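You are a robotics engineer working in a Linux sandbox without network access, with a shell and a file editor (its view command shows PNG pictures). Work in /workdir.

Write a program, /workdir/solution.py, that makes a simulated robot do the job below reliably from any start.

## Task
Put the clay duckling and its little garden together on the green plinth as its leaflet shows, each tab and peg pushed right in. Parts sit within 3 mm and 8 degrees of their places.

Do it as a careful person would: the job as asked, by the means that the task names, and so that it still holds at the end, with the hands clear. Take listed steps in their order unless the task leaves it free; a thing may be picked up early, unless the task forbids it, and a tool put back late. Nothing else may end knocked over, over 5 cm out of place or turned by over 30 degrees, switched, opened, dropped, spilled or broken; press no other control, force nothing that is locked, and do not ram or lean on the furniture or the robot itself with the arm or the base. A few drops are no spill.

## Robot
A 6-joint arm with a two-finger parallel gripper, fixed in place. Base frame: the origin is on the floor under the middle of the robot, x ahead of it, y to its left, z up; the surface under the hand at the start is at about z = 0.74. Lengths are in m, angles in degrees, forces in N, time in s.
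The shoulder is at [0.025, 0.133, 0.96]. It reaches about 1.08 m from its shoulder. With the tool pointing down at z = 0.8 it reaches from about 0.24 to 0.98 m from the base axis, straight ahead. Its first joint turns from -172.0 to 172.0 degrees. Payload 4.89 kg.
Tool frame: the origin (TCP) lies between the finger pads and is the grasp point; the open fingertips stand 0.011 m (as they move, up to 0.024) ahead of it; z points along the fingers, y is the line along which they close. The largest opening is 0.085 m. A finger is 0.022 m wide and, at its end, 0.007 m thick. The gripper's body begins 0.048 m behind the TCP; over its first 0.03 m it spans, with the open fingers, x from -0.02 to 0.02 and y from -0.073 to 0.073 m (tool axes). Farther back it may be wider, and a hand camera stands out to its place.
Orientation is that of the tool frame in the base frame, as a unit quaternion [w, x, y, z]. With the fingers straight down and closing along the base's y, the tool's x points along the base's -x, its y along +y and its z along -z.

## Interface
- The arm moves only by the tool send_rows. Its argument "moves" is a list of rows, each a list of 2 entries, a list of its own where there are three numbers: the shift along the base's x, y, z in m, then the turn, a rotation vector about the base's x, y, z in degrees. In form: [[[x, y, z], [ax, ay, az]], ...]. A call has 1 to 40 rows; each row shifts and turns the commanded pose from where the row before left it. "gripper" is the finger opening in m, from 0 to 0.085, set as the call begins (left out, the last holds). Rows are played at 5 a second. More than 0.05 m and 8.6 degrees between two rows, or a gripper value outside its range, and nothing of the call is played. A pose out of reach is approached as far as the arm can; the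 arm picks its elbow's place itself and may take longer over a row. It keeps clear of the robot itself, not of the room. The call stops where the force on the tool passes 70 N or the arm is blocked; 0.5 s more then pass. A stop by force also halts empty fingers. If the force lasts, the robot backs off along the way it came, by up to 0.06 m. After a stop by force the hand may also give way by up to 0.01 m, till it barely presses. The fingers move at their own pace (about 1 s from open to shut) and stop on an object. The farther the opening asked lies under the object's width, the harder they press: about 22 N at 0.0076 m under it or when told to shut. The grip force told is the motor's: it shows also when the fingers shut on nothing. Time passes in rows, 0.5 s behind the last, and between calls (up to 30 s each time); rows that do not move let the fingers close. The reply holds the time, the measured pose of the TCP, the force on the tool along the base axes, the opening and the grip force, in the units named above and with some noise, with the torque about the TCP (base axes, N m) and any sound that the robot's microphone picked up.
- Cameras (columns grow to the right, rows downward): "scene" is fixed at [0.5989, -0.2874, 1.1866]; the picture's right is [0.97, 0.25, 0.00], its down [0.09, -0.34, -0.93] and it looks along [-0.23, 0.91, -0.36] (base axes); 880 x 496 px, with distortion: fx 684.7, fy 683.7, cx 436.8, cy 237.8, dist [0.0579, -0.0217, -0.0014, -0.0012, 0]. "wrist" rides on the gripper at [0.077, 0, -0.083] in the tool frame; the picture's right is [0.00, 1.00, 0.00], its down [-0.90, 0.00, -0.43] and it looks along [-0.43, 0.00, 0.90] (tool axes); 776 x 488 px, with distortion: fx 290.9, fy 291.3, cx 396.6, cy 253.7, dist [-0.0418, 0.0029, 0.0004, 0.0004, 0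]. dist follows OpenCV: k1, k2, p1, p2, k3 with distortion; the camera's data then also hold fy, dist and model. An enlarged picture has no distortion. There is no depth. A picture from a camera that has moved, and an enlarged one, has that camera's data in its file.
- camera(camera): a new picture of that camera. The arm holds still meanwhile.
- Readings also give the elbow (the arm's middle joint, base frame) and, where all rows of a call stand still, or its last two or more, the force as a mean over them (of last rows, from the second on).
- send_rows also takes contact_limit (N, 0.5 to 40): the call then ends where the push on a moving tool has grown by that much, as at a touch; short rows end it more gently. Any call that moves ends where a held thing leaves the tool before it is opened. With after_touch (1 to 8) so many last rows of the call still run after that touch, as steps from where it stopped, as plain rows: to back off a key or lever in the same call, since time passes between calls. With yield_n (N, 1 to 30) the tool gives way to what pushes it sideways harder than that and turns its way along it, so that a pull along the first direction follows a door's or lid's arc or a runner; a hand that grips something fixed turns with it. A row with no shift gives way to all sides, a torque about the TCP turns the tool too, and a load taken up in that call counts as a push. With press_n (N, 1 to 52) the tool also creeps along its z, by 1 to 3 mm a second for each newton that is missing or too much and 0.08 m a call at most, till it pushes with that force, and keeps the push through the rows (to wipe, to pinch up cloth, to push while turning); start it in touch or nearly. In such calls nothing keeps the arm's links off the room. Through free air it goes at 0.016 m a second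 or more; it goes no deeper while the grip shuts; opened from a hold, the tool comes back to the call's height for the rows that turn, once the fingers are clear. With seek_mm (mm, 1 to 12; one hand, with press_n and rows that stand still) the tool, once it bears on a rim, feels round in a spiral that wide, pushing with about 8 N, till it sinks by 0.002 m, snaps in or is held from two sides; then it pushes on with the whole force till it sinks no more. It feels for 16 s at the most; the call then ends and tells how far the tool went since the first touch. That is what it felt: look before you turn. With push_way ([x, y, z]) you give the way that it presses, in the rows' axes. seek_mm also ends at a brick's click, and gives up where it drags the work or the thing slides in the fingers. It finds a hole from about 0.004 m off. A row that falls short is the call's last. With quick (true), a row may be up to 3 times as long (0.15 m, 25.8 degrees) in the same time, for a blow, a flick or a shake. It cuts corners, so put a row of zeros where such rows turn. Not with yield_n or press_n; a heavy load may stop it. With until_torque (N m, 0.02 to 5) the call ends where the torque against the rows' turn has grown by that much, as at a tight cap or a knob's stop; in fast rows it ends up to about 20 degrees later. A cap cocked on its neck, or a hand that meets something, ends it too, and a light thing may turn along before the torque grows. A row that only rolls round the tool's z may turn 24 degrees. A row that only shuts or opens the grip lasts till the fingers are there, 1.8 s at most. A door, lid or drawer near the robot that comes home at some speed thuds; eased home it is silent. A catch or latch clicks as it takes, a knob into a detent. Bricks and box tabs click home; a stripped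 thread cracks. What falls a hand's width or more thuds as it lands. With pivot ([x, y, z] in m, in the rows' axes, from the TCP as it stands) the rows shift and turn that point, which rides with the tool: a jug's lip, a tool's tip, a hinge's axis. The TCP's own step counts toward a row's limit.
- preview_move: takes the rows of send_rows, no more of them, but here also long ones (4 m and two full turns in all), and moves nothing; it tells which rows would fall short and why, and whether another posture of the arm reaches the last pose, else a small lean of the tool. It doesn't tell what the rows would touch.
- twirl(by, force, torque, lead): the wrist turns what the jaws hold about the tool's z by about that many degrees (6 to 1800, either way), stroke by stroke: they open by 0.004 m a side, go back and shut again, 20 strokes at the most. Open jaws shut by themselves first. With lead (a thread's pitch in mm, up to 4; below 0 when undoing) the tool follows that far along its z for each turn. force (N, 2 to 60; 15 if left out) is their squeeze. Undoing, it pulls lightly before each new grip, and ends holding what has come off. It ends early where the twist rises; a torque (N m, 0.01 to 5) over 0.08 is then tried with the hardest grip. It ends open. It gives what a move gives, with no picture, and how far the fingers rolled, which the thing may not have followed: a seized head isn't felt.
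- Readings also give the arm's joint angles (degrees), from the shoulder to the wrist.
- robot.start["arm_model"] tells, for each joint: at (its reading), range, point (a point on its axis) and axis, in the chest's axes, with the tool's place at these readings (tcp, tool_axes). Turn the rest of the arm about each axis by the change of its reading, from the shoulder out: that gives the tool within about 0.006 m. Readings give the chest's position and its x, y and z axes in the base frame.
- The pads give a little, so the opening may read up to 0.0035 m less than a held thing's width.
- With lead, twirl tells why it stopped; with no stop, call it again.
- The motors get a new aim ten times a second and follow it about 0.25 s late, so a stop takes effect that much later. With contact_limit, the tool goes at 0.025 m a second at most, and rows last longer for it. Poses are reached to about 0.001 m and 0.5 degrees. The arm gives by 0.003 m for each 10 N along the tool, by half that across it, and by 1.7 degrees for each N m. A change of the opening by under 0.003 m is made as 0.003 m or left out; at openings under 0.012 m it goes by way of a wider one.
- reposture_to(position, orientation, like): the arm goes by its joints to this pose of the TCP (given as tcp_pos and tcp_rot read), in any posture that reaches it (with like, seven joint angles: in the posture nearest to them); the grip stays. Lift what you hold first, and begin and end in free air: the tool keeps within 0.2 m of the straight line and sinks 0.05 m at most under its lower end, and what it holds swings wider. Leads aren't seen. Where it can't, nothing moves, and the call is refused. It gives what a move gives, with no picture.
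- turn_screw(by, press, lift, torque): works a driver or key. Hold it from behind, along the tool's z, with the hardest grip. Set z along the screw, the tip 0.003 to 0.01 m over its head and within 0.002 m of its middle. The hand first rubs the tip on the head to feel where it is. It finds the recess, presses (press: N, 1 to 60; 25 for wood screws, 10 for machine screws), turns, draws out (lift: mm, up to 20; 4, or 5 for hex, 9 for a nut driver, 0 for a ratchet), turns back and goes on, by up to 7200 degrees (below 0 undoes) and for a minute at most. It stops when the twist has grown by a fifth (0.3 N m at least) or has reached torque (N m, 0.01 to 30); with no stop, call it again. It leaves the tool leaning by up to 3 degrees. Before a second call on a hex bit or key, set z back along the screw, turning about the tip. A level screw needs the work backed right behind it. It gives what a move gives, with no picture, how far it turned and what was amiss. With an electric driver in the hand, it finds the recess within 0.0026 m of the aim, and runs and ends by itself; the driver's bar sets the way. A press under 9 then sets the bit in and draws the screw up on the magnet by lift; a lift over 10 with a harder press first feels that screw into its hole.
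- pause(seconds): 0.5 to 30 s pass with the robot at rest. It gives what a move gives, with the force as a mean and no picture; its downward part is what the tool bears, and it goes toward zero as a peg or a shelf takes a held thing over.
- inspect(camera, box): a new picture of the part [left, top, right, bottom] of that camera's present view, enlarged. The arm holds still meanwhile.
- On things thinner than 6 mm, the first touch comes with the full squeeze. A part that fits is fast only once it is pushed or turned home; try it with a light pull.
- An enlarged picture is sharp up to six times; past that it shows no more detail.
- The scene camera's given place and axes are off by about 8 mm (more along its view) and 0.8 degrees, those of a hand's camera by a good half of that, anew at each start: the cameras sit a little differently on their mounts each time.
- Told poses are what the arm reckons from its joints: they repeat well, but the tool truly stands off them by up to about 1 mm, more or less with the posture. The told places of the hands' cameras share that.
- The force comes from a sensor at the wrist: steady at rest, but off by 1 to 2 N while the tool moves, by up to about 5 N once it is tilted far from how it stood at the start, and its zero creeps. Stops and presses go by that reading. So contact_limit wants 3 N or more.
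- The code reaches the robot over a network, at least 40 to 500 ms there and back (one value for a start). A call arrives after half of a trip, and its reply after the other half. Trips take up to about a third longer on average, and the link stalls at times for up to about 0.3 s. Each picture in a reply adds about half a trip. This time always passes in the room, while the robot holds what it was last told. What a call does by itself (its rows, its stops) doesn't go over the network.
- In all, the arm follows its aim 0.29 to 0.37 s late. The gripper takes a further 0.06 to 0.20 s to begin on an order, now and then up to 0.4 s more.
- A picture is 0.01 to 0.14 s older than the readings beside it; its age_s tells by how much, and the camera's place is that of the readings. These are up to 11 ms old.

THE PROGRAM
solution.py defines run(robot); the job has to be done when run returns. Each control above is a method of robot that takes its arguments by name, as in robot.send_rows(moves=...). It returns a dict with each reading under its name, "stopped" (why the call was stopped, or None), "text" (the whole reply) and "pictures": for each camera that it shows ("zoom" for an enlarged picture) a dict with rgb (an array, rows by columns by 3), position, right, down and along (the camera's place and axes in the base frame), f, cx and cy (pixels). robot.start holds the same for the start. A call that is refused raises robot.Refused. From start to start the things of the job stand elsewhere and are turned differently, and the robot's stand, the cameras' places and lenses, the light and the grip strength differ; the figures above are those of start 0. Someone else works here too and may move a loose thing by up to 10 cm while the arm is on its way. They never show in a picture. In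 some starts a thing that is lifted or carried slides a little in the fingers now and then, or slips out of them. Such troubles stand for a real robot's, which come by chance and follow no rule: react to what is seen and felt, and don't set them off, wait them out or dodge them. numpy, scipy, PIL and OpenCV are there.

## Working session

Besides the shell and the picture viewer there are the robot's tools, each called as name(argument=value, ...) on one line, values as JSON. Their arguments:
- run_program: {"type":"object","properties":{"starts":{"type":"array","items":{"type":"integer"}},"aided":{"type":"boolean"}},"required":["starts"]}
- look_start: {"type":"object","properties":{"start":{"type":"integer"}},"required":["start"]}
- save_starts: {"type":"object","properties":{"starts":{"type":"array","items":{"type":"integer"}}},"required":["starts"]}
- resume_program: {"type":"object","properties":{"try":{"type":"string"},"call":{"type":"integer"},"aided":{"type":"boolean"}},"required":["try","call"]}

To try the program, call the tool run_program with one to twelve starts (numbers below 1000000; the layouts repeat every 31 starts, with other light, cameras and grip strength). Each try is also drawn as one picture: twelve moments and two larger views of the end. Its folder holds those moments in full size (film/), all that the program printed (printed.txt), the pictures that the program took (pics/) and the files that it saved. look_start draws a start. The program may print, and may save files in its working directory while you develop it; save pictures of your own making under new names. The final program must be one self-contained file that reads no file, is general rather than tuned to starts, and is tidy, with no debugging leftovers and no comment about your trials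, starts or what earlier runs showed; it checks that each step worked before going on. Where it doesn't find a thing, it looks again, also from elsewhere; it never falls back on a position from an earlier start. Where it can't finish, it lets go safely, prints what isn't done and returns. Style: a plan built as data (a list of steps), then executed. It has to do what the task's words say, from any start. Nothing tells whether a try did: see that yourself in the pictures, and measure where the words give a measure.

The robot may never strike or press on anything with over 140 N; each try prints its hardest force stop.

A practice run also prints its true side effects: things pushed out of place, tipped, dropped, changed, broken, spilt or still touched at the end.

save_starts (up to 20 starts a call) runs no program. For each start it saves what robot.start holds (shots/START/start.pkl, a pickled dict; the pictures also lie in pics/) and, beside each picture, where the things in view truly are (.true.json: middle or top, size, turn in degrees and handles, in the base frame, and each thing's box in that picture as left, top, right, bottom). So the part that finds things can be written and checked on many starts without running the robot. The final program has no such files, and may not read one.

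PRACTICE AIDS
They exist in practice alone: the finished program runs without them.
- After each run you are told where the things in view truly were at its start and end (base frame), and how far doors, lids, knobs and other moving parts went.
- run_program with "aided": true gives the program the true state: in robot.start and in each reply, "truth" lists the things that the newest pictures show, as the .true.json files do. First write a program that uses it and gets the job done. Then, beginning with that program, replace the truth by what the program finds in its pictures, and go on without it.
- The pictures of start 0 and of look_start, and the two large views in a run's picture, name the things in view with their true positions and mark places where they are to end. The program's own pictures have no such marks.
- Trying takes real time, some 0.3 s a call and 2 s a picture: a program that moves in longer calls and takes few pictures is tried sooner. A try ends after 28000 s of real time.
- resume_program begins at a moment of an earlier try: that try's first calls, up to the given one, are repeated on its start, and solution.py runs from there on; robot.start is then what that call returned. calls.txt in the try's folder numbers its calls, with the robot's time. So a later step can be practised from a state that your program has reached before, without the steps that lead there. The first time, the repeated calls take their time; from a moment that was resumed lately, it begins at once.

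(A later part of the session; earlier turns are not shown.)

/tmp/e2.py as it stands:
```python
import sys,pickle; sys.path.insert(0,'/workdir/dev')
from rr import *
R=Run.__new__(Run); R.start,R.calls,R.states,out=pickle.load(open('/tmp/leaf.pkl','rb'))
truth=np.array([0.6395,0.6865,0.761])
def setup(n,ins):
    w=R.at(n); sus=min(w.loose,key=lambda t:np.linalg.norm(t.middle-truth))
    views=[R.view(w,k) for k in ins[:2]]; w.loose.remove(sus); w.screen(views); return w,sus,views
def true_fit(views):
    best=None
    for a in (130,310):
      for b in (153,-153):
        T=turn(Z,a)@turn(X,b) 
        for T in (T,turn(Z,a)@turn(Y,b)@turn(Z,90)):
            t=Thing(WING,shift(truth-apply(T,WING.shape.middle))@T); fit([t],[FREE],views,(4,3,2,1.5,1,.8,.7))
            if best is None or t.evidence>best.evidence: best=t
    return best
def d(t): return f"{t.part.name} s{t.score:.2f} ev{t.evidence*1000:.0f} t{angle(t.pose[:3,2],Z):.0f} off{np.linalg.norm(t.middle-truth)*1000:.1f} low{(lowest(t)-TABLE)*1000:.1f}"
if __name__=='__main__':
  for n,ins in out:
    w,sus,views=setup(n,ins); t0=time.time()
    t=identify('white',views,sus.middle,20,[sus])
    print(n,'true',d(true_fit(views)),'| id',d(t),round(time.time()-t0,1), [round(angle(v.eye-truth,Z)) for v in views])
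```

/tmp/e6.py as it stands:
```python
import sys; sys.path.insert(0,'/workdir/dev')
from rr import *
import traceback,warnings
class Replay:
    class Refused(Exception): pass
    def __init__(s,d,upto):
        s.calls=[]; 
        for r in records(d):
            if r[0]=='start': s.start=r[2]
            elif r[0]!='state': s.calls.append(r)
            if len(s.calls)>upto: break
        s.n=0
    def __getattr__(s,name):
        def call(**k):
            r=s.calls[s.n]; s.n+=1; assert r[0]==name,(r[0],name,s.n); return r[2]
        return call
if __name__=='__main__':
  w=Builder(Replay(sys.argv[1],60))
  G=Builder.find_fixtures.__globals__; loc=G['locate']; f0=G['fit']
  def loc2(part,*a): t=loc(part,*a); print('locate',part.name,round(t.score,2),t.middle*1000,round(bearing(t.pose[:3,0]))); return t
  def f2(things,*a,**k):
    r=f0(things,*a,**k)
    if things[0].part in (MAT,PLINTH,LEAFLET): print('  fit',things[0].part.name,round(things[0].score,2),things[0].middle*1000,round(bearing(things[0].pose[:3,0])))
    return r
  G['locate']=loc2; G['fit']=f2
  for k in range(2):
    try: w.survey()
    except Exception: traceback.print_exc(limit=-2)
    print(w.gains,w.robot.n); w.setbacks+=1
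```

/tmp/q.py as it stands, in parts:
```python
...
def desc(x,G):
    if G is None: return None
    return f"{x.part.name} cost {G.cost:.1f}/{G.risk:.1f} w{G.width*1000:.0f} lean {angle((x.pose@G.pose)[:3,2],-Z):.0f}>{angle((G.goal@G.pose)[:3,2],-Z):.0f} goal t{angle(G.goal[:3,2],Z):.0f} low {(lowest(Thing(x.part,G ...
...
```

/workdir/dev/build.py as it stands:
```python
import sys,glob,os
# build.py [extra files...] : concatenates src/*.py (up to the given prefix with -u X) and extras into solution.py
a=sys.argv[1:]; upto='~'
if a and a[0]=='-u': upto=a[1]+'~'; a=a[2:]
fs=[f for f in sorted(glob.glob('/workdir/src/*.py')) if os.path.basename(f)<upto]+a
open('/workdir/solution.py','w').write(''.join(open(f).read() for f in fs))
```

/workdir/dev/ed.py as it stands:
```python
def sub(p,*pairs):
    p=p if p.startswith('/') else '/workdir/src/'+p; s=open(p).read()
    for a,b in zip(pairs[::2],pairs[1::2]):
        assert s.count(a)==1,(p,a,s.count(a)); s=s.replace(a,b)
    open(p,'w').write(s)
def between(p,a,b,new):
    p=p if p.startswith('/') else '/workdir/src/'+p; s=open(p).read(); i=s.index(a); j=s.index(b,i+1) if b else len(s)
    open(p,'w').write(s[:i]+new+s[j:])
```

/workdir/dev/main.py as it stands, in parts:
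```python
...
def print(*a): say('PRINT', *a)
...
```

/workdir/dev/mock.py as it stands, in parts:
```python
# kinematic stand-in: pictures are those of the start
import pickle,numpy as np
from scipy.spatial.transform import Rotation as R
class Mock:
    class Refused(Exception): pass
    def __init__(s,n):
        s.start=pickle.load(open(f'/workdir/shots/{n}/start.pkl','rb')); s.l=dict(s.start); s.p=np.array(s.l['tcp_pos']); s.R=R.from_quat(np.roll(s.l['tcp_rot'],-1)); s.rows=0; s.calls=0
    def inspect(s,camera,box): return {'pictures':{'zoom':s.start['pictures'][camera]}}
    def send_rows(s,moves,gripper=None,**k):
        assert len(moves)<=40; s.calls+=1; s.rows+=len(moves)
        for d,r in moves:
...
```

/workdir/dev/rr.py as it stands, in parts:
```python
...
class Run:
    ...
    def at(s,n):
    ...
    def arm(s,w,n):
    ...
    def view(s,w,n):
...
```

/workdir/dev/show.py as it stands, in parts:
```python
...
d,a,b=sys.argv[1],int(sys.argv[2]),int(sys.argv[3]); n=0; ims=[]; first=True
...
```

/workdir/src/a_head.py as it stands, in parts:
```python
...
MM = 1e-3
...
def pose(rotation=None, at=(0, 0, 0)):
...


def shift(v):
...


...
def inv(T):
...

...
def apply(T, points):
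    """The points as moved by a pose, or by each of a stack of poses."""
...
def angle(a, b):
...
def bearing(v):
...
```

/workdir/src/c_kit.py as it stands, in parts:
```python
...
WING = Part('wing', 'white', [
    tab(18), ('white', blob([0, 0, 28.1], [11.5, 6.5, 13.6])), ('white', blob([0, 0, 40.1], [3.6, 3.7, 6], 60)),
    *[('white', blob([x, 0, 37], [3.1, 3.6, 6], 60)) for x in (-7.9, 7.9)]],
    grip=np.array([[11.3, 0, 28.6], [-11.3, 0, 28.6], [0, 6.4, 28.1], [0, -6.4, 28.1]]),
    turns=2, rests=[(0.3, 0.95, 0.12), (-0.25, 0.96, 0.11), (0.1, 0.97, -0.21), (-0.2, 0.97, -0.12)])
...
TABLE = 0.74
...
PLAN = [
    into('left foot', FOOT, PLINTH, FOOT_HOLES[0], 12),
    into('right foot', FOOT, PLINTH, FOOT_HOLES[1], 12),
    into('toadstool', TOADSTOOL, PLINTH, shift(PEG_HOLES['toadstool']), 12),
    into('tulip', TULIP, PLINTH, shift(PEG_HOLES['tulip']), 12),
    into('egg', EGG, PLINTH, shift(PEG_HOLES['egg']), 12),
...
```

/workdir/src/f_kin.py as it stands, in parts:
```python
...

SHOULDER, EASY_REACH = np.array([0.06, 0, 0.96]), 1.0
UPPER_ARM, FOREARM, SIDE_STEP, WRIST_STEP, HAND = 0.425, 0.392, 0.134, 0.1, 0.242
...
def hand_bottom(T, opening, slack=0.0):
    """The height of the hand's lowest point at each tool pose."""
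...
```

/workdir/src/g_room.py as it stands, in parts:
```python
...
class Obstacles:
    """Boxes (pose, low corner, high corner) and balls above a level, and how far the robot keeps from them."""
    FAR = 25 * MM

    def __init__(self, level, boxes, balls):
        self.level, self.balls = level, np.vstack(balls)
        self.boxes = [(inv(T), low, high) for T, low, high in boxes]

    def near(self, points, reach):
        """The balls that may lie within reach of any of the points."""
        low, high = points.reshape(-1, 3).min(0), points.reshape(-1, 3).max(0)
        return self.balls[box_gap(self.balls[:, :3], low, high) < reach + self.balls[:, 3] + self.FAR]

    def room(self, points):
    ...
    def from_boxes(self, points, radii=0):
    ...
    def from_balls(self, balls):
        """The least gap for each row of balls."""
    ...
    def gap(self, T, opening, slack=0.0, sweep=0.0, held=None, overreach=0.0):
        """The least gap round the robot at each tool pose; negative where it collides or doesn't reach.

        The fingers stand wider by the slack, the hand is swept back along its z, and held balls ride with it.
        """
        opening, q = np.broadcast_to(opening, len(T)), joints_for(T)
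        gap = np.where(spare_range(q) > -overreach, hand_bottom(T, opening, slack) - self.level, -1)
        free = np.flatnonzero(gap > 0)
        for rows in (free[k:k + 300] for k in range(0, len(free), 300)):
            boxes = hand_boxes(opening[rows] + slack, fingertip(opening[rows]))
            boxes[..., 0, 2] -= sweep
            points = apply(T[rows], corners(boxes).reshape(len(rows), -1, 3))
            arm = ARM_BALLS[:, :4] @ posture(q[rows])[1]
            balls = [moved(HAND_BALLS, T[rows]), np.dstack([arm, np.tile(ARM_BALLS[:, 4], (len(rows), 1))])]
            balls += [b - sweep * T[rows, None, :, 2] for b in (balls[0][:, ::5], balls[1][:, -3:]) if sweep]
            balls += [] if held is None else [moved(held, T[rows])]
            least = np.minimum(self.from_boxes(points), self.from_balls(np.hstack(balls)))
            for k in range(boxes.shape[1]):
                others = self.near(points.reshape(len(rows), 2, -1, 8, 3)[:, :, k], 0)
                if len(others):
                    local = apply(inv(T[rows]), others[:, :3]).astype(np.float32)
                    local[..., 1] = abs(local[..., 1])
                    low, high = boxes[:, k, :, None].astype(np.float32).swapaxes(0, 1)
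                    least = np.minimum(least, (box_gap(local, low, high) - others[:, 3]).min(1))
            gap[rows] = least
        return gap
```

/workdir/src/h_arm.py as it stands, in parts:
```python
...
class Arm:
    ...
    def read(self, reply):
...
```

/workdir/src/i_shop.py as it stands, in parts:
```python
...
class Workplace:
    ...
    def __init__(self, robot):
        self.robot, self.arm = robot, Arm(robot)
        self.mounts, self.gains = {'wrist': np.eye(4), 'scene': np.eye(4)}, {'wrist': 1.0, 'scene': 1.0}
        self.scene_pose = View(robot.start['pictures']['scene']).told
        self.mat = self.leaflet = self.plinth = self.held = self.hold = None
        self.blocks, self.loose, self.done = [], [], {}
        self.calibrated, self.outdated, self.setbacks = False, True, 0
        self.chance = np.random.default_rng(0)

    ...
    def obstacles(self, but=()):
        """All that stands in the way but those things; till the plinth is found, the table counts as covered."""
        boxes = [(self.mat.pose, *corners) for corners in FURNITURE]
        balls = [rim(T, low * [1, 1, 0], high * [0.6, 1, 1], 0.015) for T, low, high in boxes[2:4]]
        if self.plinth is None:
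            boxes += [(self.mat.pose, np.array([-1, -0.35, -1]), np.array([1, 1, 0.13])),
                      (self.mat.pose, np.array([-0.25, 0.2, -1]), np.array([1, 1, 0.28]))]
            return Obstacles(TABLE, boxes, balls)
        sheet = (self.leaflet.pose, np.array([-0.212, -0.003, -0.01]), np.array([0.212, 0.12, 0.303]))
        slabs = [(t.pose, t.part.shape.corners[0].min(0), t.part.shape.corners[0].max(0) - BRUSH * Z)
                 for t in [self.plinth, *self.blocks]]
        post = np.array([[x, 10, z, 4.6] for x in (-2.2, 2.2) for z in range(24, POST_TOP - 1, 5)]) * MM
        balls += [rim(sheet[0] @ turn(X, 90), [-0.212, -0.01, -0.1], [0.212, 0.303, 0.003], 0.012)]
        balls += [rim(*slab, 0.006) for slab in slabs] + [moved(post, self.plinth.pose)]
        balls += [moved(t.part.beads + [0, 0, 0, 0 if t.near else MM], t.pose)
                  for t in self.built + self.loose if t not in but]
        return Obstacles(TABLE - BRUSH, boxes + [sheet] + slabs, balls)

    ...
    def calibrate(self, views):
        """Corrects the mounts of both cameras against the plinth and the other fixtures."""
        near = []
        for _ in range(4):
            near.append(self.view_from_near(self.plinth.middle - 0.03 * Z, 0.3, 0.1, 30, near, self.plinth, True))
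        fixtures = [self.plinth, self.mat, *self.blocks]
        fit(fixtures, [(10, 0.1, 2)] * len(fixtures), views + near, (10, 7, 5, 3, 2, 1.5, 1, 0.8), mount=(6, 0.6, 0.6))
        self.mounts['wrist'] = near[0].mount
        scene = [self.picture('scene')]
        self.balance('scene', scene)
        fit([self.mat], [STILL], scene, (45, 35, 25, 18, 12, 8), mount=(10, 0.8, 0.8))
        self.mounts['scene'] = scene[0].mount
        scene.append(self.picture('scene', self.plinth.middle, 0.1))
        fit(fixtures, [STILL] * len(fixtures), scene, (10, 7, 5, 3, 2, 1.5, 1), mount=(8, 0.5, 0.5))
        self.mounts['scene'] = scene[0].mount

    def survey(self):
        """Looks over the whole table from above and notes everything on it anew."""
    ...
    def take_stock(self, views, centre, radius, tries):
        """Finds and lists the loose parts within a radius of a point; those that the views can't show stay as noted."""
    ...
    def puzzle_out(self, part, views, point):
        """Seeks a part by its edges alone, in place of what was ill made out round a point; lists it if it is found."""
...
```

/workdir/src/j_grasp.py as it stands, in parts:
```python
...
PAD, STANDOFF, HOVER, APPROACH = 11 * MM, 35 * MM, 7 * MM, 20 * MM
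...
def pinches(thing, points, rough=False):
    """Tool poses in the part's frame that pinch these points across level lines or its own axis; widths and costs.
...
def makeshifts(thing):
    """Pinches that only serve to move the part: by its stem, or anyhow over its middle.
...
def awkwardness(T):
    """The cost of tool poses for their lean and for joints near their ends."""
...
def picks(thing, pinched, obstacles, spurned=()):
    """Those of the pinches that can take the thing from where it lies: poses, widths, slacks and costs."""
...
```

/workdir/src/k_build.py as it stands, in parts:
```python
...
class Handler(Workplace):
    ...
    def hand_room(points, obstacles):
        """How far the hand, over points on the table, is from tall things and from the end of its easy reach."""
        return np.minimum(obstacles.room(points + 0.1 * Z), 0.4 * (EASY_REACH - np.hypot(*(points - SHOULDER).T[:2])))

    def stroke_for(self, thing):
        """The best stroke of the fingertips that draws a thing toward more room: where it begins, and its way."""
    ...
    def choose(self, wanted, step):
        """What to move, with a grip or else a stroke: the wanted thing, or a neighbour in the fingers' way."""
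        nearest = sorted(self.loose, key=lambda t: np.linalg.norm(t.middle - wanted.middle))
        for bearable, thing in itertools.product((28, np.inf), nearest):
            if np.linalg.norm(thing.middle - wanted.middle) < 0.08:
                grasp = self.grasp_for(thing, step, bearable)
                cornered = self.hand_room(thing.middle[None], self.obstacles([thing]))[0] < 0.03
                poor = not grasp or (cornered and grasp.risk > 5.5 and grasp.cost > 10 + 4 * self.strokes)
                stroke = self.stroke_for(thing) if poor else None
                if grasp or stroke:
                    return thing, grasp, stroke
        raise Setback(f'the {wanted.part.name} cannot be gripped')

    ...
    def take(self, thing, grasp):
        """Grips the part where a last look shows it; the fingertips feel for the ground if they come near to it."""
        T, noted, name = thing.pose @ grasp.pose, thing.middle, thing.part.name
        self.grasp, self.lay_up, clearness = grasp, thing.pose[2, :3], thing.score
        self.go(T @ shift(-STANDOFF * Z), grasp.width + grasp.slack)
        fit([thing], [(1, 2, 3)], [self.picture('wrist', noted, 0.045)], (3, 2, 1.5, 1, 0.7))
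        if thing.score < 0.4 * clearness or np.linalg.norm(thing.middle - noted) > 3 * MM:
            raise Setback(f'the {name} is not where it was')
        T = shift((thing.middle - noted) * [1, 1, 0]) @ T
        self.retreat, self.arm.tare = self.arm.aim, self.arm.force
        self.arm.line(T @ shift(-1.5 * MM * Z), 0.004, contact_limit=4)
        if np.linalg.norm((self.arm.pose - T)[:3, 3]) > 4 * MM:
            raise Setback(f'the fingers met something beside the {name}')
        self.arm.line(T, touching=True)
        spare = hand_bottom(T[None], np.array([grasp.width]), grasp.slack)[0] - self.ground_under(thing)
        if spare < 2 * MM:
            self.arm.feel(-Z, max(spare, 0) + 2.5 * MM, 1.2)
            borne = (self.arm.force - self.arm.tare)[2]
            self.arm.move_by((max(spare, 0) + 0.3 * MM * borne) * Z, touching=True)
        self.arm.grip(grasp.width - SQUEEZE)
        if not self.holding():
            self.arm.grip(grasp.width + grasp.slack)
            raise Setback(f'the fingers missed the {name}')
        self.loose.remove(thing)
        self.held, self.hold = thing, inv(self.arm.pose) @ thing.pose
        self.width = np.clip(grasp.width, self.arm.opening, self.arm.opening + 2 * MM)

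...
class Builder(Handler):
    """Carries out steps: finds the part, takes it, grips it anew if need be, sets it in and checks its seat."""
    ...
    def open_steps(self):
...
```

```bash
cd /workdir && cat > /tmp/e9.py <<'E'
exec(open('/tmp/e2.py').read().split("if __name__")[0])
exec(open('/tmp/q.py').read().split("if __name__")[0].split('from rr import *')[1])
st=PLAN[8]
for n,ins in out[:4]:
    w=R.at(n); sus=min(w.loose,key=lambda t:np.linalg.norm(t.middle-truth)); noted=sus.middle
    views=[R.view(w,k) for k in ins[:2]]; t0=time.time()
    f=w.take_stock(views,noted,.06,20); print([d(t) for t in f])
    f=w.puzzle_out(WING,views,noted); print(n,[d(t) for t in f],len(w.loose),round(time.time()-t0,1))
    if f:
        t0=time.time(); x,G,sk=w.choose(f[0],st); print('   ',desc(x,G),sk is not None,round(time.time()-t0,1))
R=Run('030_start24',False); w=R.at(768); t=[t for t in w.loose if t.part is WING][0]
x,G,sk=w.choose(t,st); print(desc(x,G),sk and (sk[1]*1000,sk[0][:3,2]),np.hypot(*(t.middle-SHOULDER)[:2]))
for dn,n in (('030_start19',432),('030_start81',446),('030_start52',467),('030_start26',399),('030_start125',646),('030_start143',376),('030_start50',429),('030_start1005',491),('030_start21',465),('030_start21',435)):
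    R=Run(dn,False); w=R.at(n); w.spurned=[]; s=w.open_steps()[0]; t=min([t for t in w.loose if t.part is WING and t.near] or [t for t in w.loose if t.part is WING],key=lambda t:-t.score); t0=time.time()
    x,G,sk=w.choose(t,s); print(dn,n,desc(x,G),sk and (sk[1]*1000,sk[0][:3,2]),(apply(inv(w.mat.pose),t.middle)*1000).round(),round(np.hypot(*(t.middle-SHOULDER)[:2]),2),round(time.time()-t0,1),flush=True)
E
python3 /tmp/e9.py 2>&1 | cut -c1-250
```

```text
['tail s0.31 ev3 t88 off14.6 low1.7']
556 ['wing s0.71 ev95 t153 off1.0 low-0.1'] 6 10.9
    None True 9.6
['tail s0.30 ev2 t108 off8.2 low7.7']
576 ['wing s0.69 ev89 t153 off1.1 low-0.2'] 6 9.6
    wing cost 22.8/15.3 w9 lean 15>36 goal t102 low 0 spare 25.1 y[1. 0. 0.] False 7.4
['wing s0.31 ev3 t97 off14.6 low1.3']
596 ['wing s0.72 ev95 t153 off0.9 low0.1'] 6 9.9
    None True 9.0
['tail s0.33 ev6 t76 off10.9 low4.3']
656 ['wing s0.72 ev91 t153 off1.0 low0.3'] 6 9.6
    None True 8.9
wing cost 27.1/10.0 w45 lean 22>22 goal t83 low 0 spare 0.7 y[ 0.21 -0.19  0.96] (array([-12.94, -48.3 ,   0.  ]), array([-0.14,  0.53, -0.84])) 0.9751978729931027
030_start19 432 wing cost 23.9/10.4 w45 lean 23>15 goal t102 low 8 spare 0.1 y[ 0.32  0.01 -0.95] None [-306.  -33.    7.] 0.78 3.1
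030_start81 446 wing cost 23.5/9.9 w45 lean 23>16 goal t102 low 8 spare 0.6 y[ 0.31  0.02 -0.95] None [-306.  -34.    7.] 0.78 3.3
030_start52 467 wing cost 18.9/6.7 w44 lean 8>17 goal t102 low 8 spare 0.5 y[ 0.36 -0.   -0.93] None [-289. -103.    6.] 0.76 3.4
030_start26 399 wing cost 17.0/8.2 w10 lean 2>21 goal t102 low 0 spare -0.3 y[-0.97  0.26  0.  ] None [-105.  127.    5.] 0.9 2.9
030_start125 646 wing cost 19.9/8.3 w43 lean 15>36 goal t102 low 8 spare 1.3 y[-0.46  0.03  0.89] None [-288. -153.    7.] 0.63 3.6
030_start143 376 wing cost 23.2/9.5 w45 lean 23>15 goal t102 low 8 spare 0.3 y[ 0.32  0.01 -0.95] None [-306.  -35.    7.] 0.78 3.5
030_start50 429 wing cost 25.3/9.5 w46 lean 23>9 goal t84 low 3 spare 0.4 y[-0.06  0.13 -0.99] None [-306.  -34.    6.] 0.78 3.6
030_start1005 491 wing cost 12.2/5.2 w45 lean 0>0 goal t102 low 0 spare 25.2 y[0.18 0.22 0.96] None [  31. -180.   29.] 0.5 8.0
030_start21 465 wing cost 13.0/4.4 w23 lean 30>30 goal t102 low 3 spare 0.2 y[1. 0. 0.] None [-285.  -99.    9.] 0.76 4.7
030_start21 435 wing cost 22.9/11.5 w45 lean 30>30 goal t97 low 3 spare 0.7 y[ 0.3  -0.05 -0.95] (array([ 25. , -43.3,   0. ]), array([ 0.  ,  0.63, -0.78])) [-324. -123.    8.] 0.77 8.0
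```

```bash
cd /workdir && python3 - <<'E'
exec(open('/workdir/dev/ed.py').read())
sub('k_build.py',"0.4 * (EASY_REACH - np.hypot(*(points - SHOULDER).T[:2])))","EASY_REACH - np.hypot(*(points - SHOULDER).T[:2]))","[0] < 0.03\n","[0] < 0.06\n")
sub('f_kin.py',"np.array([0.06, 0, 0.96]), 1.0","np.array([0.06, 0, 0.96]), 0.985")
E
sed -i 's/out\[:4\]/out[:0]/' /tmp/e9.py; python3 /tmp/e9.py 2>&1 | cut -c1-250
echo "resume=('030_start26',483)" > dev/cfg.py; python3 dev/build.py dev/harness.py dev/main.py; grep -n "" runs/030_start26/calls.txt | sed -n '482,486p' | cut -c1-150
```

```text
wing cost 27.1/10.0 w45 lean 22>22 goal t83 low 0 spare 0.7 y[ 0.21 -0.19  0.96] (array([-25. , -43.3,   0. ]), array([ 0.  ,  0.54, -0.84])) 0.9751978729931027
030_start19 432 wing cost 23.9/10.4 w45 lean 23>15 goal t102 low 8 spare 0.1 y[ 0.32  0.01 -0.95] (array([-25.,   0.,   0.]), array([ 0.53, -0.14, -0.84])) [-306.  -33.    7.] 0.78 7.6
030_start81 446 wing cost 23.5/9.9 w45 lean 23>16 goal t102 low 8 spare 0.6 y[ 0.31  0.02 -0.95] (array([-25.,   0.,   0.]), array([ 0.53, -0.14, -0.84])) [-306.  -34.    7.] 0.78 7.9
030_start52 467 wing cost 18.9/6.7 w44 lean 8>17 goal t102 low 8 spare 0.5 y[ 0.36 -0.   -0.93] (array([-43.3, -25. ,   0. ]), array([ 0.23,  0.39, -0.89])) [-289. -103.    6.] 0.76 9.4
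030_start26 399 wing cost 17.0/8.2 w10 lean 2>21 goal t102 low 0 spare -0.3 y[-0.97  0.26  0.  ] None [-105.  127.    5.] 0.9 2.9
030_start125 646 wing cost 19.9/8.3 w43 lean 15>36 goal t102 low 8 spare 1.3 y[-0.46  0.03  0.89] (array([-43.3, -25. ,   0. ]), array([ 0.44,  0.12, -0.89])) [-288. -153.    7.] 0.63 10.5
030_start143 376 wing cost 23.2/9.5 w45 lean 23>15 goal t102 low 8 spare 0.3 y[ 0.32  0.01 -0.95] (array([-25. ,  43.3,   0. ]), array([ 0.47,  0.27, -0.84])) [-306.  -35.    7.] 0.78 7.6
030_start50 429 wing cost 25.3/9.5 w46 lean 23>9 goal t84 low 3 spare 0.4 y[-0.06  0.13 -0.99] (array([-25. ,  43.3,   0. ]), array([ 0.45,  0.  , -0.89])) [-306.  -34.    6.] 0.78 7.6
030_start1005 491 wing cost 12.2/5.2 w45 lean 0>0 goal t102 low 0 spare 25.2 y[0.18 0.22 0.96] None [  31. -180.   29.] 0.5 7.6
030_start21 465 wing cost 13.0/4.4 w23 lean 30>30 goal t102 low 3 spare 0.2 y[1. 0. 0.] None [-285.  -99.    9.] 0.76 4.4
030_start21 435 wing cost 22.9/11.5 w45 lean 30>30 goal t97 low 3 spare 0.7 y[ 0.3  -0.05 -0.95] (array([ 25. , -43.3,   0. ]), array([ 0.  ,  0.63, -0.78])) [-324. -123.    8.] 0.77 7.6
482:482 923.4 s inspect
483:483 923.6 s inspect
484:484 928.3 s send_rows
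485:485 928.5 s inspect
486:486 931.8 s send_rows
```

resume_program(try="030_start26", call=483, aided=true)

```text
start 26: the program ran to its end; ended at 1753 s after 178 calls; force stops 0; side effects: none; picture: runs/031_start26/film.png
truly, at the start (base frame, m): green plinth middle [0.473, 0.599, 0.802], turned -47.0 degrees; duckling foot middle [0.252, 0.844, 0.748], turned -118.0 degrees; duckling foot middle [0.328, 0.415, 0.748], turned 29.0 degrees; clay toadstool middle [0.208, 0.559, 0.762], turned -85.0 degrees; clay tulip middle [0.512, 0.717, 0.747], turned 134.0 degrees; egg ornament middle [0.349, 0.576, 0.76], turned -159.0 degrees; duckling body middle [0.623, 0.526, 0.763], turned -55.0 degrees; duckling wing middle [0.466, 0.799, 0.746], turned 47.0 degrees; duckling wing middle [0.586, 0.658, 0.746], turned 78.0 degrees; duckling tail middle [0.446, 0.364, 0.746], turned 150.0 degrees; bow collar middle [0.735, 0.459, 0.745], turned -94.0 degrees; duckling head middle [0.669, 0.59, 0.758], turned -124.0 degrees; duckling beak middle [0.463, 0.468, 0.745], turned 26.0 degrees; duckling hat middle [0.545, 0.48, 0.751], turned 14.0 degrees; hat bobble middle [0.4, 0.477, 0.752], turned -36.0 degrees; slotted drying block middle [0.298, 0.709, 0.75], turned -45.0 degrees
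truly, at the end (base frame, m): green plinth middle [0.473, 0.599, 0.802], turned -47.0 degrees; duckling foot middle [0.464, 0.567, 0.762], turned -31.0 degrees; duckling foot middle [0.44, 0.593, 0.762], turned -64.0 degrees; clay toadstool middle [0.413, 0.62, 0.773], turned 134.0 degrees; clay tulip middle [0.543, 0.585, 0.778], turned 164.0 degrees; egg ornament middle [0.489, 0.538, 0.77], turned 93.0 degrees; duckling body middle [0.48, 0.606, 0.785], turned -49.0 degrees; duckling wing middle [0.501, 0.581, 0.801], turned 41.0 degrees; duckling wing middle [0.64, 0.685, 0.757], turned 133.0 degrees; duckling tail middle [0.501, 0.624, 0.802], turned 131.0 degrees; bow collar middle [0.735, 0.459, 0.745], turned -94.0 degrees; duckling head middle [0.669, 0.59, 0.758], turned -124.0 degrees; duckling beak middle [0.463, 0.468, 0.745], turned 26.0 degrees; duckling hat middle [0.545, 0.48, 0.751], turned 14.0 degrees; hat bobble middle [0.4, 0.477, 0.752], turned -36.0 degrees; carousel bunny middle [0.658, 0.272, 0.786], turned -45.0 degrees
```

```bash
cd /workdir; cut -c1-230 runs/031_start26/log.txt | sed -E 's/\s+/ /g' | head -60
```

```text
#483 t0 == attempt left wing
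PRINT left wing: no wing is to be seen
#483 t0 == attempt left wing
#495 t945 survey (11.3s) plinth s0.84 t0.0 y-47.2 [e[-1.1 0.6 0.1] t0 y-47.0]; head s0.80 t0.5 y-123.2 [e[-1.7 0.5 0.9] t0 y-124.0]; tail s0.34 t75.6 y59.5; hat s0.66 t0.3 y-63.4 [e[-1.3 0.2 1.6] t0 y14.0]; collar s0.66 t0.5
#499 t962 find (2.8s) wing s0.71 t152.6 y-50.4 r-2 [e[-0.9 -0.5 -0.4] t153 y130.0]
#499 t962 grasp_for (7.5s) None
#499 t962 stroke_for (1.4s) wing way[-35.36 -35.36 0. ] z[-0.01 -0.01 -1. ] y[-0.71 0.71 0. ] at[ 98.16 170.11 20.02]
#545 t1044 feel (0.1s) gone 48.6/48.7: 1.1:-0.2/0.4 2.1:-0.5/0.2 3.0:-0.4/0.1 4.8:-0.3/0.2 5.9:-0.2/0.5 6.8:-0.2/0.3 7.8:-0.3/0.5 8.8:-0.3/0.4 9.8:-0.3/0.3 11.7:-0.3/0.4 12.2:-0.5/0.4 13.7:-0.3/0.4 14.5:-0.2/0.5 15.4:-0.2/0.5 16.5
#547 t1051 == attempt left wing
#551 t1061 find (2.8s) wing s0.69 t135.9 y-46.9 r-5 [e[-0.8 0.2 0. ] t136 y133.0]
#551 t1061 grasp_for (5.6s) None
#551 t1061 stroke_for (1.2s) None
#551 t1061 grasp_for (5.7s) None
#551 t1061 stroke_for (1.2s) None
PRINT left wing: the wing cannot be gripped
#551 t1061 == attempt left wing
#555 t1083 find (2.9s) wing s0.69 t135.7 y-47.2 r-5 [e[-0.9 0.1 -0.3] t136 y133.0]
#555 t1083 grasp_for (6.0s) None
#555 t1083 stroke_for (1.2s) None
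#555 t1083 grasp_for (5.9s) None
#555 t1083 stroke_for (1.2s) None
PRINT left wing: the wing cannot be gripped
#555 t1083 == attempt left wing
#559 t1106 find (3.0s) wing s0.72 t135.9 y-47.2 r-5 [e[-0.8 -0.2 0.1] t136 y133.0]
#559 t1106 grasp_for (6.0s) None
#559 t1106 stroke_for (1.2s) None
#559 t1106 grasp_for (6.1s) None
#559 t1106 stroke_for (1.3s) None
PRINT left wing: the wing cannot be gripped
#559 t1106 == attempt left wing
#563 t1130 find (2.8s) wing s0.71 t135.8 y-47.3 r-5 [e[-0.8 -0. -0.2] t136 y133.0]
#563 t1130 grasp_for (5.8s) None
#563 t1130 stroke_for (1.2s) None
#563 t1130 grasp_for (5.8s) None
#563 t1130 stroke_for (1.2s) None
PRINT left wing: the wing cannot be gripped
#563 t1130 == attempt left wing
#567 t1154 find (3.0s) wing s0.74 t135.9 y-47.1 r-5 [e[-0.7 0.1 0.3] t136 y133.0]
#567 t1154 grasp_for (6.0s) None
#567 t1154 stroke_for (1.2s) None
#567 t1154 grasp_for (6.0s) None
#567 t1154 stroke_for (1.2s) None
PRINT left wing: the wing cannot be gripped
#567 t1154 == attempt left wing
#571 t1178 find (3.0s) wing s0.70 t135.8 y-47.1 r-5 [e[-0.9 0.1 -0.3] t136 y133.0]
#571 t1178 grasp_for (5.9s) None
#571 t1178 stroke_for (1.3s) None
#571 t1178 grasp_for (6.1s) None
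#571 t1178 stroke_for (1.3s) None
PRINT left wing: the wing cannot be gripped
#571 t1178 == attempt left wing
#575 t1202 find (3.0s) wing s0.70 t135.9 y-47.3 r-5 [e[-1. -0.3 0.3] t136 y133.0]
#575 t1202 grasp_for (6.1s) None
#575 t1202 stroke_for (1.2s) None
#575 t1202 grasp_for (5.9s) None
#575 t1202 stroke_for (1.3s) None
PRINT left wing: the wing cannot be gripped
#575 t1202 == attempt left wing
#579 t1226 find (3.0s) wing s0.73 t135.9 y-47.2 r-5 [e[-0.7 -0. -0.2] t136 y133.0]
#579 t1226 grasp_for (6.2s) None
```

```bash
cd /workdir && cat > /tmp/e10.py <<'E'
exec(open('/tmp/q.py').read().split("if __name__")[0])
R=Run('031_start26',False); w=R.at(551); st=PLAN[8]
t=[t for t in w.loose if t.part is WING][0]; ob=w.obstacles([t]); L=inv(w.leaflet.pose)
print('leaflet in mat',(inv(w.mat.pose)@w.leaflet.pose)[:3,3]*1000,'pts in leaflet frame: max y',apply(L@t.pose,WING.shape.points)[:,1].max()*1000,'grip',apply(L@t.pose,WING.grip)*1000, 'z',(apply(t.pose,WING.grip)[:,2]-TABLE)*1000)
for name,pin in (('main',pinches(t,WING.grip)),('make',makeshifts(t))):
    G,wd,c=pin; T=t.pose@G; a=hand_bottom(T,wd)>ob.level; b=a.copy(); b[a]=np.maximum(awkwardness(T[a]),awkwardness(T[a]@shift(-STANDOFF*Z)))<np.inf
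    g=ob.gap(T[b],wd[b],4.5*MM,STANDOFF); print(name,len(G),a.sum(),b.sum(),(g>.4*MM).sum(),g.max()*1000,len(picks(t,pin,ob)[0]))
    for k in np.argsort(-g)[:4]: print('  ',round(g[k]*1000,1),round(wd[b][k]*1000),round(c[b][k],1),(L@T[b][k])[:3,2],(L@T[b][k])[:3,1])
E
python3 /tmp/e10.py; python3 dev/show.py 031_start26 549 551 -q
```

```text
leaflet in mat [ 55.97 168.76   5.69] pts in leaflet frame: max y 1.9485906518975238 grip [[ 53.23  -6.14   3.06]
 [ 30.74  -6.2    5.28]
 [ 42.2  -12.27   6.18]
 [ 41.87   0.16   3.13]] z [12.02 13.96 17.76  8.93]
main 11160 6588 1813 0 -0.012030983155386643 0
   -0.0 22 8.7 [-0.29  0.65 -0.7 ] [ 0.95  0.25 -0.16]
   -0.0 22 8.7 [-0.29  0.65 -0.7 ] [-0.95 -0.25  0.16]
   -0.0 22 1.0 [-0.18  0.69 -0.7 ] [-0.98 -0.13  0.13]
   -0.0 22 5.3 [-0.29  0.65 -0.7 ] [ 0.95  0.25 -0.16]
make 74088 57506 21858 0 -0.00436495548816751 0
   -0.0 22 10.3 [-0.36  0.5  -0.79] [-0.91 -0.37  0.18]
   -0.0 22 10.3 [-0.36  0.5  -0.79] [ 0.91  0.37 -0.18]
   -0.0 23 7.8 [-0.18  0.78 -0.6 ] [-0.98 -0.13  0.13]
   -0.0 22 12.7 [-0.42  0.82 -0.39] [-0.91 -0.37  0.18]
```

View /tmp/a.png

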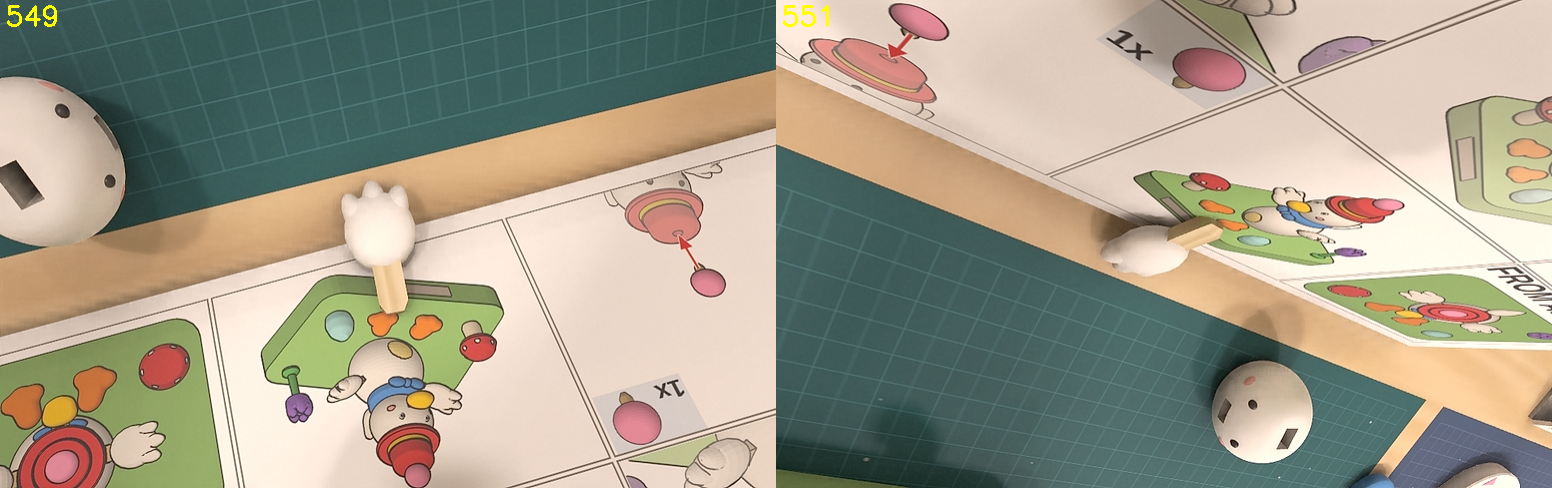

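```bash
cd /workdir && cat > /tmp/e11.py <<'E'
import sys,glob,re; sys.path.insert(0,'/workdir/dev')
from rr import *
rows=[]
for d in sorted(glob.glob('/workdir/runs/0[13][09]_start*/rec.pkl')):
    d=d.split('/')[-2]
    if d[:3]<'019': continue
    R=Run(d,False); st=[s for s in R.states if s[1]=='survey']
    for k,s in enumerate(st[:3]):
        M=inv(s[2]['mat'][1])@s[2]['leaflet'][1]; foot=M[:3,3]-M[:3,2]*M[2,3]/M[2,2]
        print(d,k,foot*1000,round(M[2,3]*1000,1),'lean %.1f yaw %.1f'%(angle(M[:3,2],Z),bearing(M[:3,0])),'matz %.1f'%(s[2]['mat'][1][2,3]*1000))
E
python3 /tmp/e11.py | awk '{print}' | head -60
```

```text
019_start32 0 [ 52.3  157.66   0.  ] 12.3 lean 29.9 yaw -0.1 matz 741.0
019_start32 1 [ 49.69 160.74   0.  ] 4.0 lean 29.9 yaw 0.1 matz 740.7
019_start32 2 [ 50.47 160.53   0.  ] 4.4 lean 29.7 yaw -0.1 matz 740.5
019_start33 0 [ 87.41 142.82   0.  ] 3.1 lean 30.3 yaw -0.6 matz 740.6
019_start34 0 [ 36.79 165.68   0.  ] 10.4 lean 30.5 yaw -0.0 matz 739.4
019_start34 1 [ 33.55 164.34   0.  ] 6.3 lean 30.0 yaw 0.3 matz 739.3
019_start37 0 [ 55.83 158.15  -0.  ] 7.2 lean 29.8 yaw -0.1 matz 738.1
019_start37 1 [ 59.92 164.08   0.  ] 5.2 lean 30.0 yaw 0.0 matz 738.1
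019_start39 0 [ 37.47 158.57   0.  ] 19.9 lean 30.2 yaw 0.0 matz 740.4
019_start39 1 [ 40.92 160.65   0.  ] 5.7 lean 30.1 yaw -0.0 matz 740.5
019_start39 2 [ 40.83 160.06   0.  ] 7.6 lean 30.0 yaw -0.2 matz 740.3
019_start40 0 [ 48.96 158.93  -0.  ] 5.2 lean 29.6 yaw 0.1 matz 739.2
019_start40 1 [ 50.75 164.1    0.  ] 4.6 lean 30.0 yaw 0.1 matz 739.4
019_start41 0 [ 66.42 165.29   0.  ] 10.0 lean 30.3 yaw -0.2 matz 740.5
019_start41 1 [ 64.2  167.74   0.  ] 3.9 lean 29.6 yaw -0.0 matz 740.5
019_start42 0 [ 51.52 165.98   0.  ] -5.4 lean 30.3 yaw -0.1 matz 740.4
019_start43 0 [ 43.5  159.85  -0.  ] -1.8 lean 30.1 yaw 0.4 matz 738.8
019_start44 0 [ 28.19 166.39   0.  ] 8.0 lean 29.8 yaw -0.2 matz 739.9
019_start44 1 [ 21.74 167.78   0.  ] 4.3 lean 29.8 yaw -0.1 matz 739.8
019_start44 2 [ 22.8  167.03   0.  ] 5.4 lean 29.9 yaw -0.1 matz 739.8
019_start45 0 [ 59.83 168.67   0.  ] 3.7 lean 30.0 yaw 0.3 matz 740.2
019_start46 0 [ 40.48 156.17   0.  ] 18.8 lean 30.1 yaw -0.3 matz 741.1
019_start46 1 [ 36.32 165.67   0.  ] 2.9 lean 30.0 yaw 0.1 matz 741.0
030_start1005 0 [ 25.13 167.28   0.  ] 5.9 lean 29.4 yaw -0.4 matz 740.4
030_start1005 1 [ 22.2  167.43   0.  ] 4.9 lean 30.0 yaw -0.1 matz 740.4
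030_start1073 0 [ 44.25 158.65   0.  ] -3.7 lean 29.7 yaw 0.3 matz 739.8
030_start1197 0 [ 45.46 170.74   0.  ] 4.8 lean 30.1 yaw -0.2 matz 739.5
030_start1197 1 [ 49.98 159.41  -0.  ] 5.5 lean 29.8 yaw -0.0 matz 739.5
030_start125 0 [ 54.37 154.     0.  ] 7.3 lean 30.0 yaw 0.1 matz 740.6
030_start125 1 [ 49.8  159.65   0.  ] 5.8 lean 29.9 yaw 0.1 matz 740.3
030_start143 0 [ 54.67 159.37   0.  ] 10.0 lean 29.5 yaw -0.1 matz 740.1
030_start19 0 [ 46.16 157.57   0.  ] 3.2 lean 30.2 yaw 0.1 matz 739.2
030_start19 1 [ 49.33 160.14   0.  ] 5.4 lean 30.1 yaw -0.1 matz 739.3
030_start21 0 [ 51.1  162.27   0.  ] -6.7 lean 30.5 yaw 0.0 matz 739.9
030_start24 0 [ 50.34 155.41   0.  ] 2.7 lean 30.5 yaw 0.2 matz 740.4
030_start24 1 [ 50.24 158.25   0.  ] 7.2 lean 30.0 yaw -0.0 matz 740.2
030_start24 2 [ 50.92 167.14   0.  ] 0.3 lean 30.0 yaw -0.1 matz 740.2
030_start26 0 [ 54.64 162.19   0.  ] 9.4 lean 30.1 yaw 0.6 matz 740.7
030_start26 1 [ 55.97 164.32   0.  ] 6.5 lean 30.0 yaw 0.3 matz 740.4
030_start26 2 [ 56.02 165.44   0.  ] 5.8 lean 30.0 yaw 0.8 matz 740.5
030_start50 0 [ 49.86 162.94   0.  ] -0.6 lean 29.5 yaw -0.1 matz 739.8
030_start50 1 [ 50.01 159.4    0.  ] 5.5 lean 29.9 yaw 0.0 matz 740.0
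030_start52 0 [ 49.49 160.25   0.  ] 1.4 lean 29.2 yaw -0.0 matz 740.4
030_start81 0 [ 45.23 164.89   0.  ] -0.9 lean 30.0 yaw -0.3 matz 739.9
```

```bash
cd /workdir && python3 - <<'E'
exec(open('/workdir/dev/ed.py').read())
sub('g_room.py','''    """Boxes (pose, low corner, high corner) and balls above a level, and how far the robot keeps from them."""
''','''    """Boxes (pose, low corner, high corner) and balls above a level, and how far the robot keeps from them.

    The gripper, whose touch is felt, may go into them by the leeway.
    """
''',"""    def __init__(self, level, boxes, balls):
        self.level, self.balls = level, np.vstack(balls)
""","""    def __init__(self, level, boxes, balls, leeway=0.0):
        self.level, self.balls, self.leeway = level, np.vstack(balls), leeway
""","""            least = np.minimum(self.from_boxes(points), self.from_balls(np.hstack(balls)))
""","""            least = self.from_boxes(points)
""","""            gap[rows] = least
""","""            gap[rows] = np.min([gap[rows], least + self.leeway, self.from_balls(np.hstack(balls))], 0)
""")
sub('i_shop.py',"boxes + [sheet] + slabs, balls)","boxes + [sheet] + slabs, balls, self.leeway)",
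"self.calibrated, self.outdated, self.setbacks = False, True, 0","self.calibrated, self.outdated, self.setbacks, self.leeway = False, True, 0, 0.0")
sub('k_build.py',"""                stroke = self.stroke_for(thing) if poor else None
""","""                stroke = self.stroke_for(thing) if poor else None
                self.leeway = min(self.leeway + 0.8 * MM * (not grasp), 6 * MM)
""","""        self.held, self.hold = thing, inv(self.arm.pose) @ thing.pose
""","""        self.held, self.hold, self.leeway = thing, inv(self.arm.pose) @ thing.pose, 0.0
""",'''        """What to move, with a grip or else a stroke: the wanted thing, or a neighbour in the fingers' way."""
''','''        """What to move, with a grip or else a stroke: the wanted thing, or a neighbour in the fingers' way.

        As long as no grip is found, the fingers are given more and more leeway.
        """
''')
E
cat >> /tmp/e10.py <<'E'
for k in range(5):
    try: x,G,sk=w.choose(t,st); print(w.leeway,desc(x,G),sk and sk[1]*1000)
    except Setback as e: print(w.leeway,e)
    w.leeway+=.0008
E
python3 /tmp/e10.py | tail -5
cat > /tmp/e8b.py <<'E'
exec(open('/tmp/e6.py').read().split("if __name__")[0])
class Stop(Exception): pass
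for d in sys.argv[1:]:
    w=Builder(Replay(d,20))
    def stop(*a): raise Stop()
    w.take_stock=stop
    try: w.survey()
    except Stop: pass
    except AssertionError: print(d,'diverged'); continue
    M=inv(w.mat.pose)@w.leaflet.pose; foot=M[:3,3]-M[:3,2]*M[2,3]/M[2,2]
    print(d,foot*1000,round(M[2,3]*1000,1),'lean %.1f yaw %.1f'%(angle(M[:3,2],Z),bearing(M[:3,0])),'matz %.1f'%(w.mat.pose[2,3]*1000),flush=True)
E
python3 /tmp/e8b.py 030_start81 030_start1197 030_start1073 030_start143 030_start21 030_start52 030_start24 030_start26 030_start1005 019_start44 019_start46 019_start37 019_start40
```

```text
0.0016 the wing cannot be gripped
0.0024000000000000002 wing cost 11.5/5.5 w23 lean 5>5 goal t136 low 0 spare 6.7 y[-1.  0.  0.] None
0.0032 wing cost 9.2/4.5 w23 lean 5>5 goal t136 low 0 spare 6.7 y[-1.  0.  0.] None
0.004 wing cost 7.2/3.3 w23 lean 5>5 goal t136 low 0 spare 6.7 y[-1.  0.  0.] None
0.0048000000000000004 wing cost 5.8/2.4 w23 lean 5>5 goal t136 low 0 spare 6.7 y[-1.  0.  0.] None
030_start81 [ 50.03 159.69   0.  ] 5.5 lean 29.9 yaw -0.0 matz 738.6
030_start1197 [ 50.15 159.58   0.  ] 5.6 lean 29.9 yaw -0.0 matz 739.8
030_start1073 [ 50.01 160.56   0.  ] 4.3 lean 29.6 yaw 0.0 matz 738.1
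030_start143 [ 50.22 159.69   0.  ] 5.6 lean 29.5 yaw -0.0 matz 741.4
030_start21 [ 49.86 159.95   0.  ] 5.2 lean 29.9 yaw 0.1 matz 730.2
030_start52 [ 50.17 160.45   0.  ] 4.6 lean 29.9 yaw 0.0 matz 740.1
030_start24 [ 50.31 160.02   0.  ] 5.1 lean 29.8 yaw 0.0 matz 740.0
030_start26 [ 55.77 166.53   0.  ] 4.6 lean 29.9 yaw 0.9 matz 744.5
030_start1005 [ 22.23 167.46  -0.  ] 5.0 lean 29.2 yaw -0.1 matz 738.8
019_start44 [ 22.34 167.11   0.  ] 5.7 lean 29.6 yaw -0.1 matz 740.0
019_start46 [ 37.02 163.83   0.  ] 5.0 lean 29.9 yaw 0.1 matz 748.0
019_start37 [ 59.83 163.71   0.  ] 4.9 lean 29.6 yaw 0.3 matz 739.4
019_start40 [ 50.06 160.33  -0.  ] 4.8 lean 29.6 yaw -0.0 matz 739.6
```

```bash
cd /workdir && python3 - <<'E'
exec(open('/workdir/dev/ed.py').read())
sub('i_shop.py',"""        fixtures = [self.plinth, self.mat, *self.blocks]
""","""        fixtures, leaflet = [self.plinth, self.mat, *self.blocks], inv(self.mat.pose) @ self.leaflet.pose
""","""        self.mounts['wrist'] = near[0].mount
""","""        self.mounts['wrist'], self.leaflet.pose = near[0].mount, self.mat.pose @ leaflet
""")
E
echo "resume=('030_start26',483); only=['left foot','right foot','toadstool','tulip','egg','body','tail','right wing','left wing']" > dev/cfg.py; python3 dev/build.py dev/harness.py dev/main.py
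```

```text
(no output)
```

resume_program(try="030_start26", call=483, aided=true)

```text
start 26: the program ran to its end; ended at 2199 s after 466 calls; force stops 0; side effects: none; picture: runs/032_start26/film.png
truly, at the start (base frame, m): green plinth middle [0.473, 0.599, 0.802], turned -47.0 degrees; duckling foot middle [0.252, 0.844, 0.748], turned -118.0 degrees; duckling foot middle [0.328, 0.415, 0.748], turned 29.0 degrees; clay toadstool middle [0.208, 0.559, 0.762], turned -85.0 degrees; clay tulip middle [0.512, 0.717, 0.747], turned 134.0 degrees; egg ornament middle [0.349, 0.576, 0.76], turned -159.0 degrees; duckling body middle [0.623, 0.526, 0.763], turned -55.0 degrees; duckling wing middle [0.466, 0.799, 0.746], turned 47.0 degrees; duckling wing middle [0.586, 0.658, 0.746], turned 78.0 degrees; duckling tail middle [0.446, 0.364, 0.746], turned 150.0 degrees; bow collar middle [0.735, 0.459, 0.745], turned -94.0 degrees; duckling head middle [0.669, 0.59, 0.758], turned -124.0 degrees; duckling beak middle [0.463, 0.468, 0.745], turned 26.0 degrees; duckling hat middle [0.545, 0.48, 0.751], turned 14.0 degrees; hat bobble middle [0.4, 0.477, 0.752], turned -36.0 degrees; slotted drying block middle [0.298, 0.709, 0.75], turned -45.0 degrees
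truly, at the end (base frame, m): green plinth middle [0.473, 0.599, 0.802], turned -47.0 degrees; duckling foot middle [0.464, 0.567, 0.762], turned -31.0 degrees; duckling foot middle [0.44, 0.593, 0.762], turned -64.0 degrees; clay toadstool middle [0.413, 0.62, 0.773], turned 134.0 degrees; clay tulip middle [0.543, 0.585, 0.778], turned 164.0 degrees; egg ornament middle [0.489, 0.538, 0.77], turned 93.0 degrees; duckling body middle [0.48, 0.606, 0.785], turned -49.0 degrees; duckling wing middle [0.501, 0.581, 0.801], turned 41.0 degrees; duckling wing middle [0.64, 0.686, 0.761], turned 130.0 degrees; duckling tail middle [0.501, 0.624, 0.802], turned 131.0 degrees; bow collar middle [0.735, 0.459, 0.745], turned -94.0 degrees; duckling head middle [0.669, 0.59, 0.758], turned -124.0 degrees; duckling beak middle [0.463, 0.468, 0.745], turned 26.0 degrees; duckling hat middle [0.545, 0.48, 0.751], turned 14.0 degrees; hat bobble middle [0.4, 0.477, 0.752], turned -36.0 degrees; slotted drying block middle [0.298, 0.709, 0.75], turned -45.0 degrees
```

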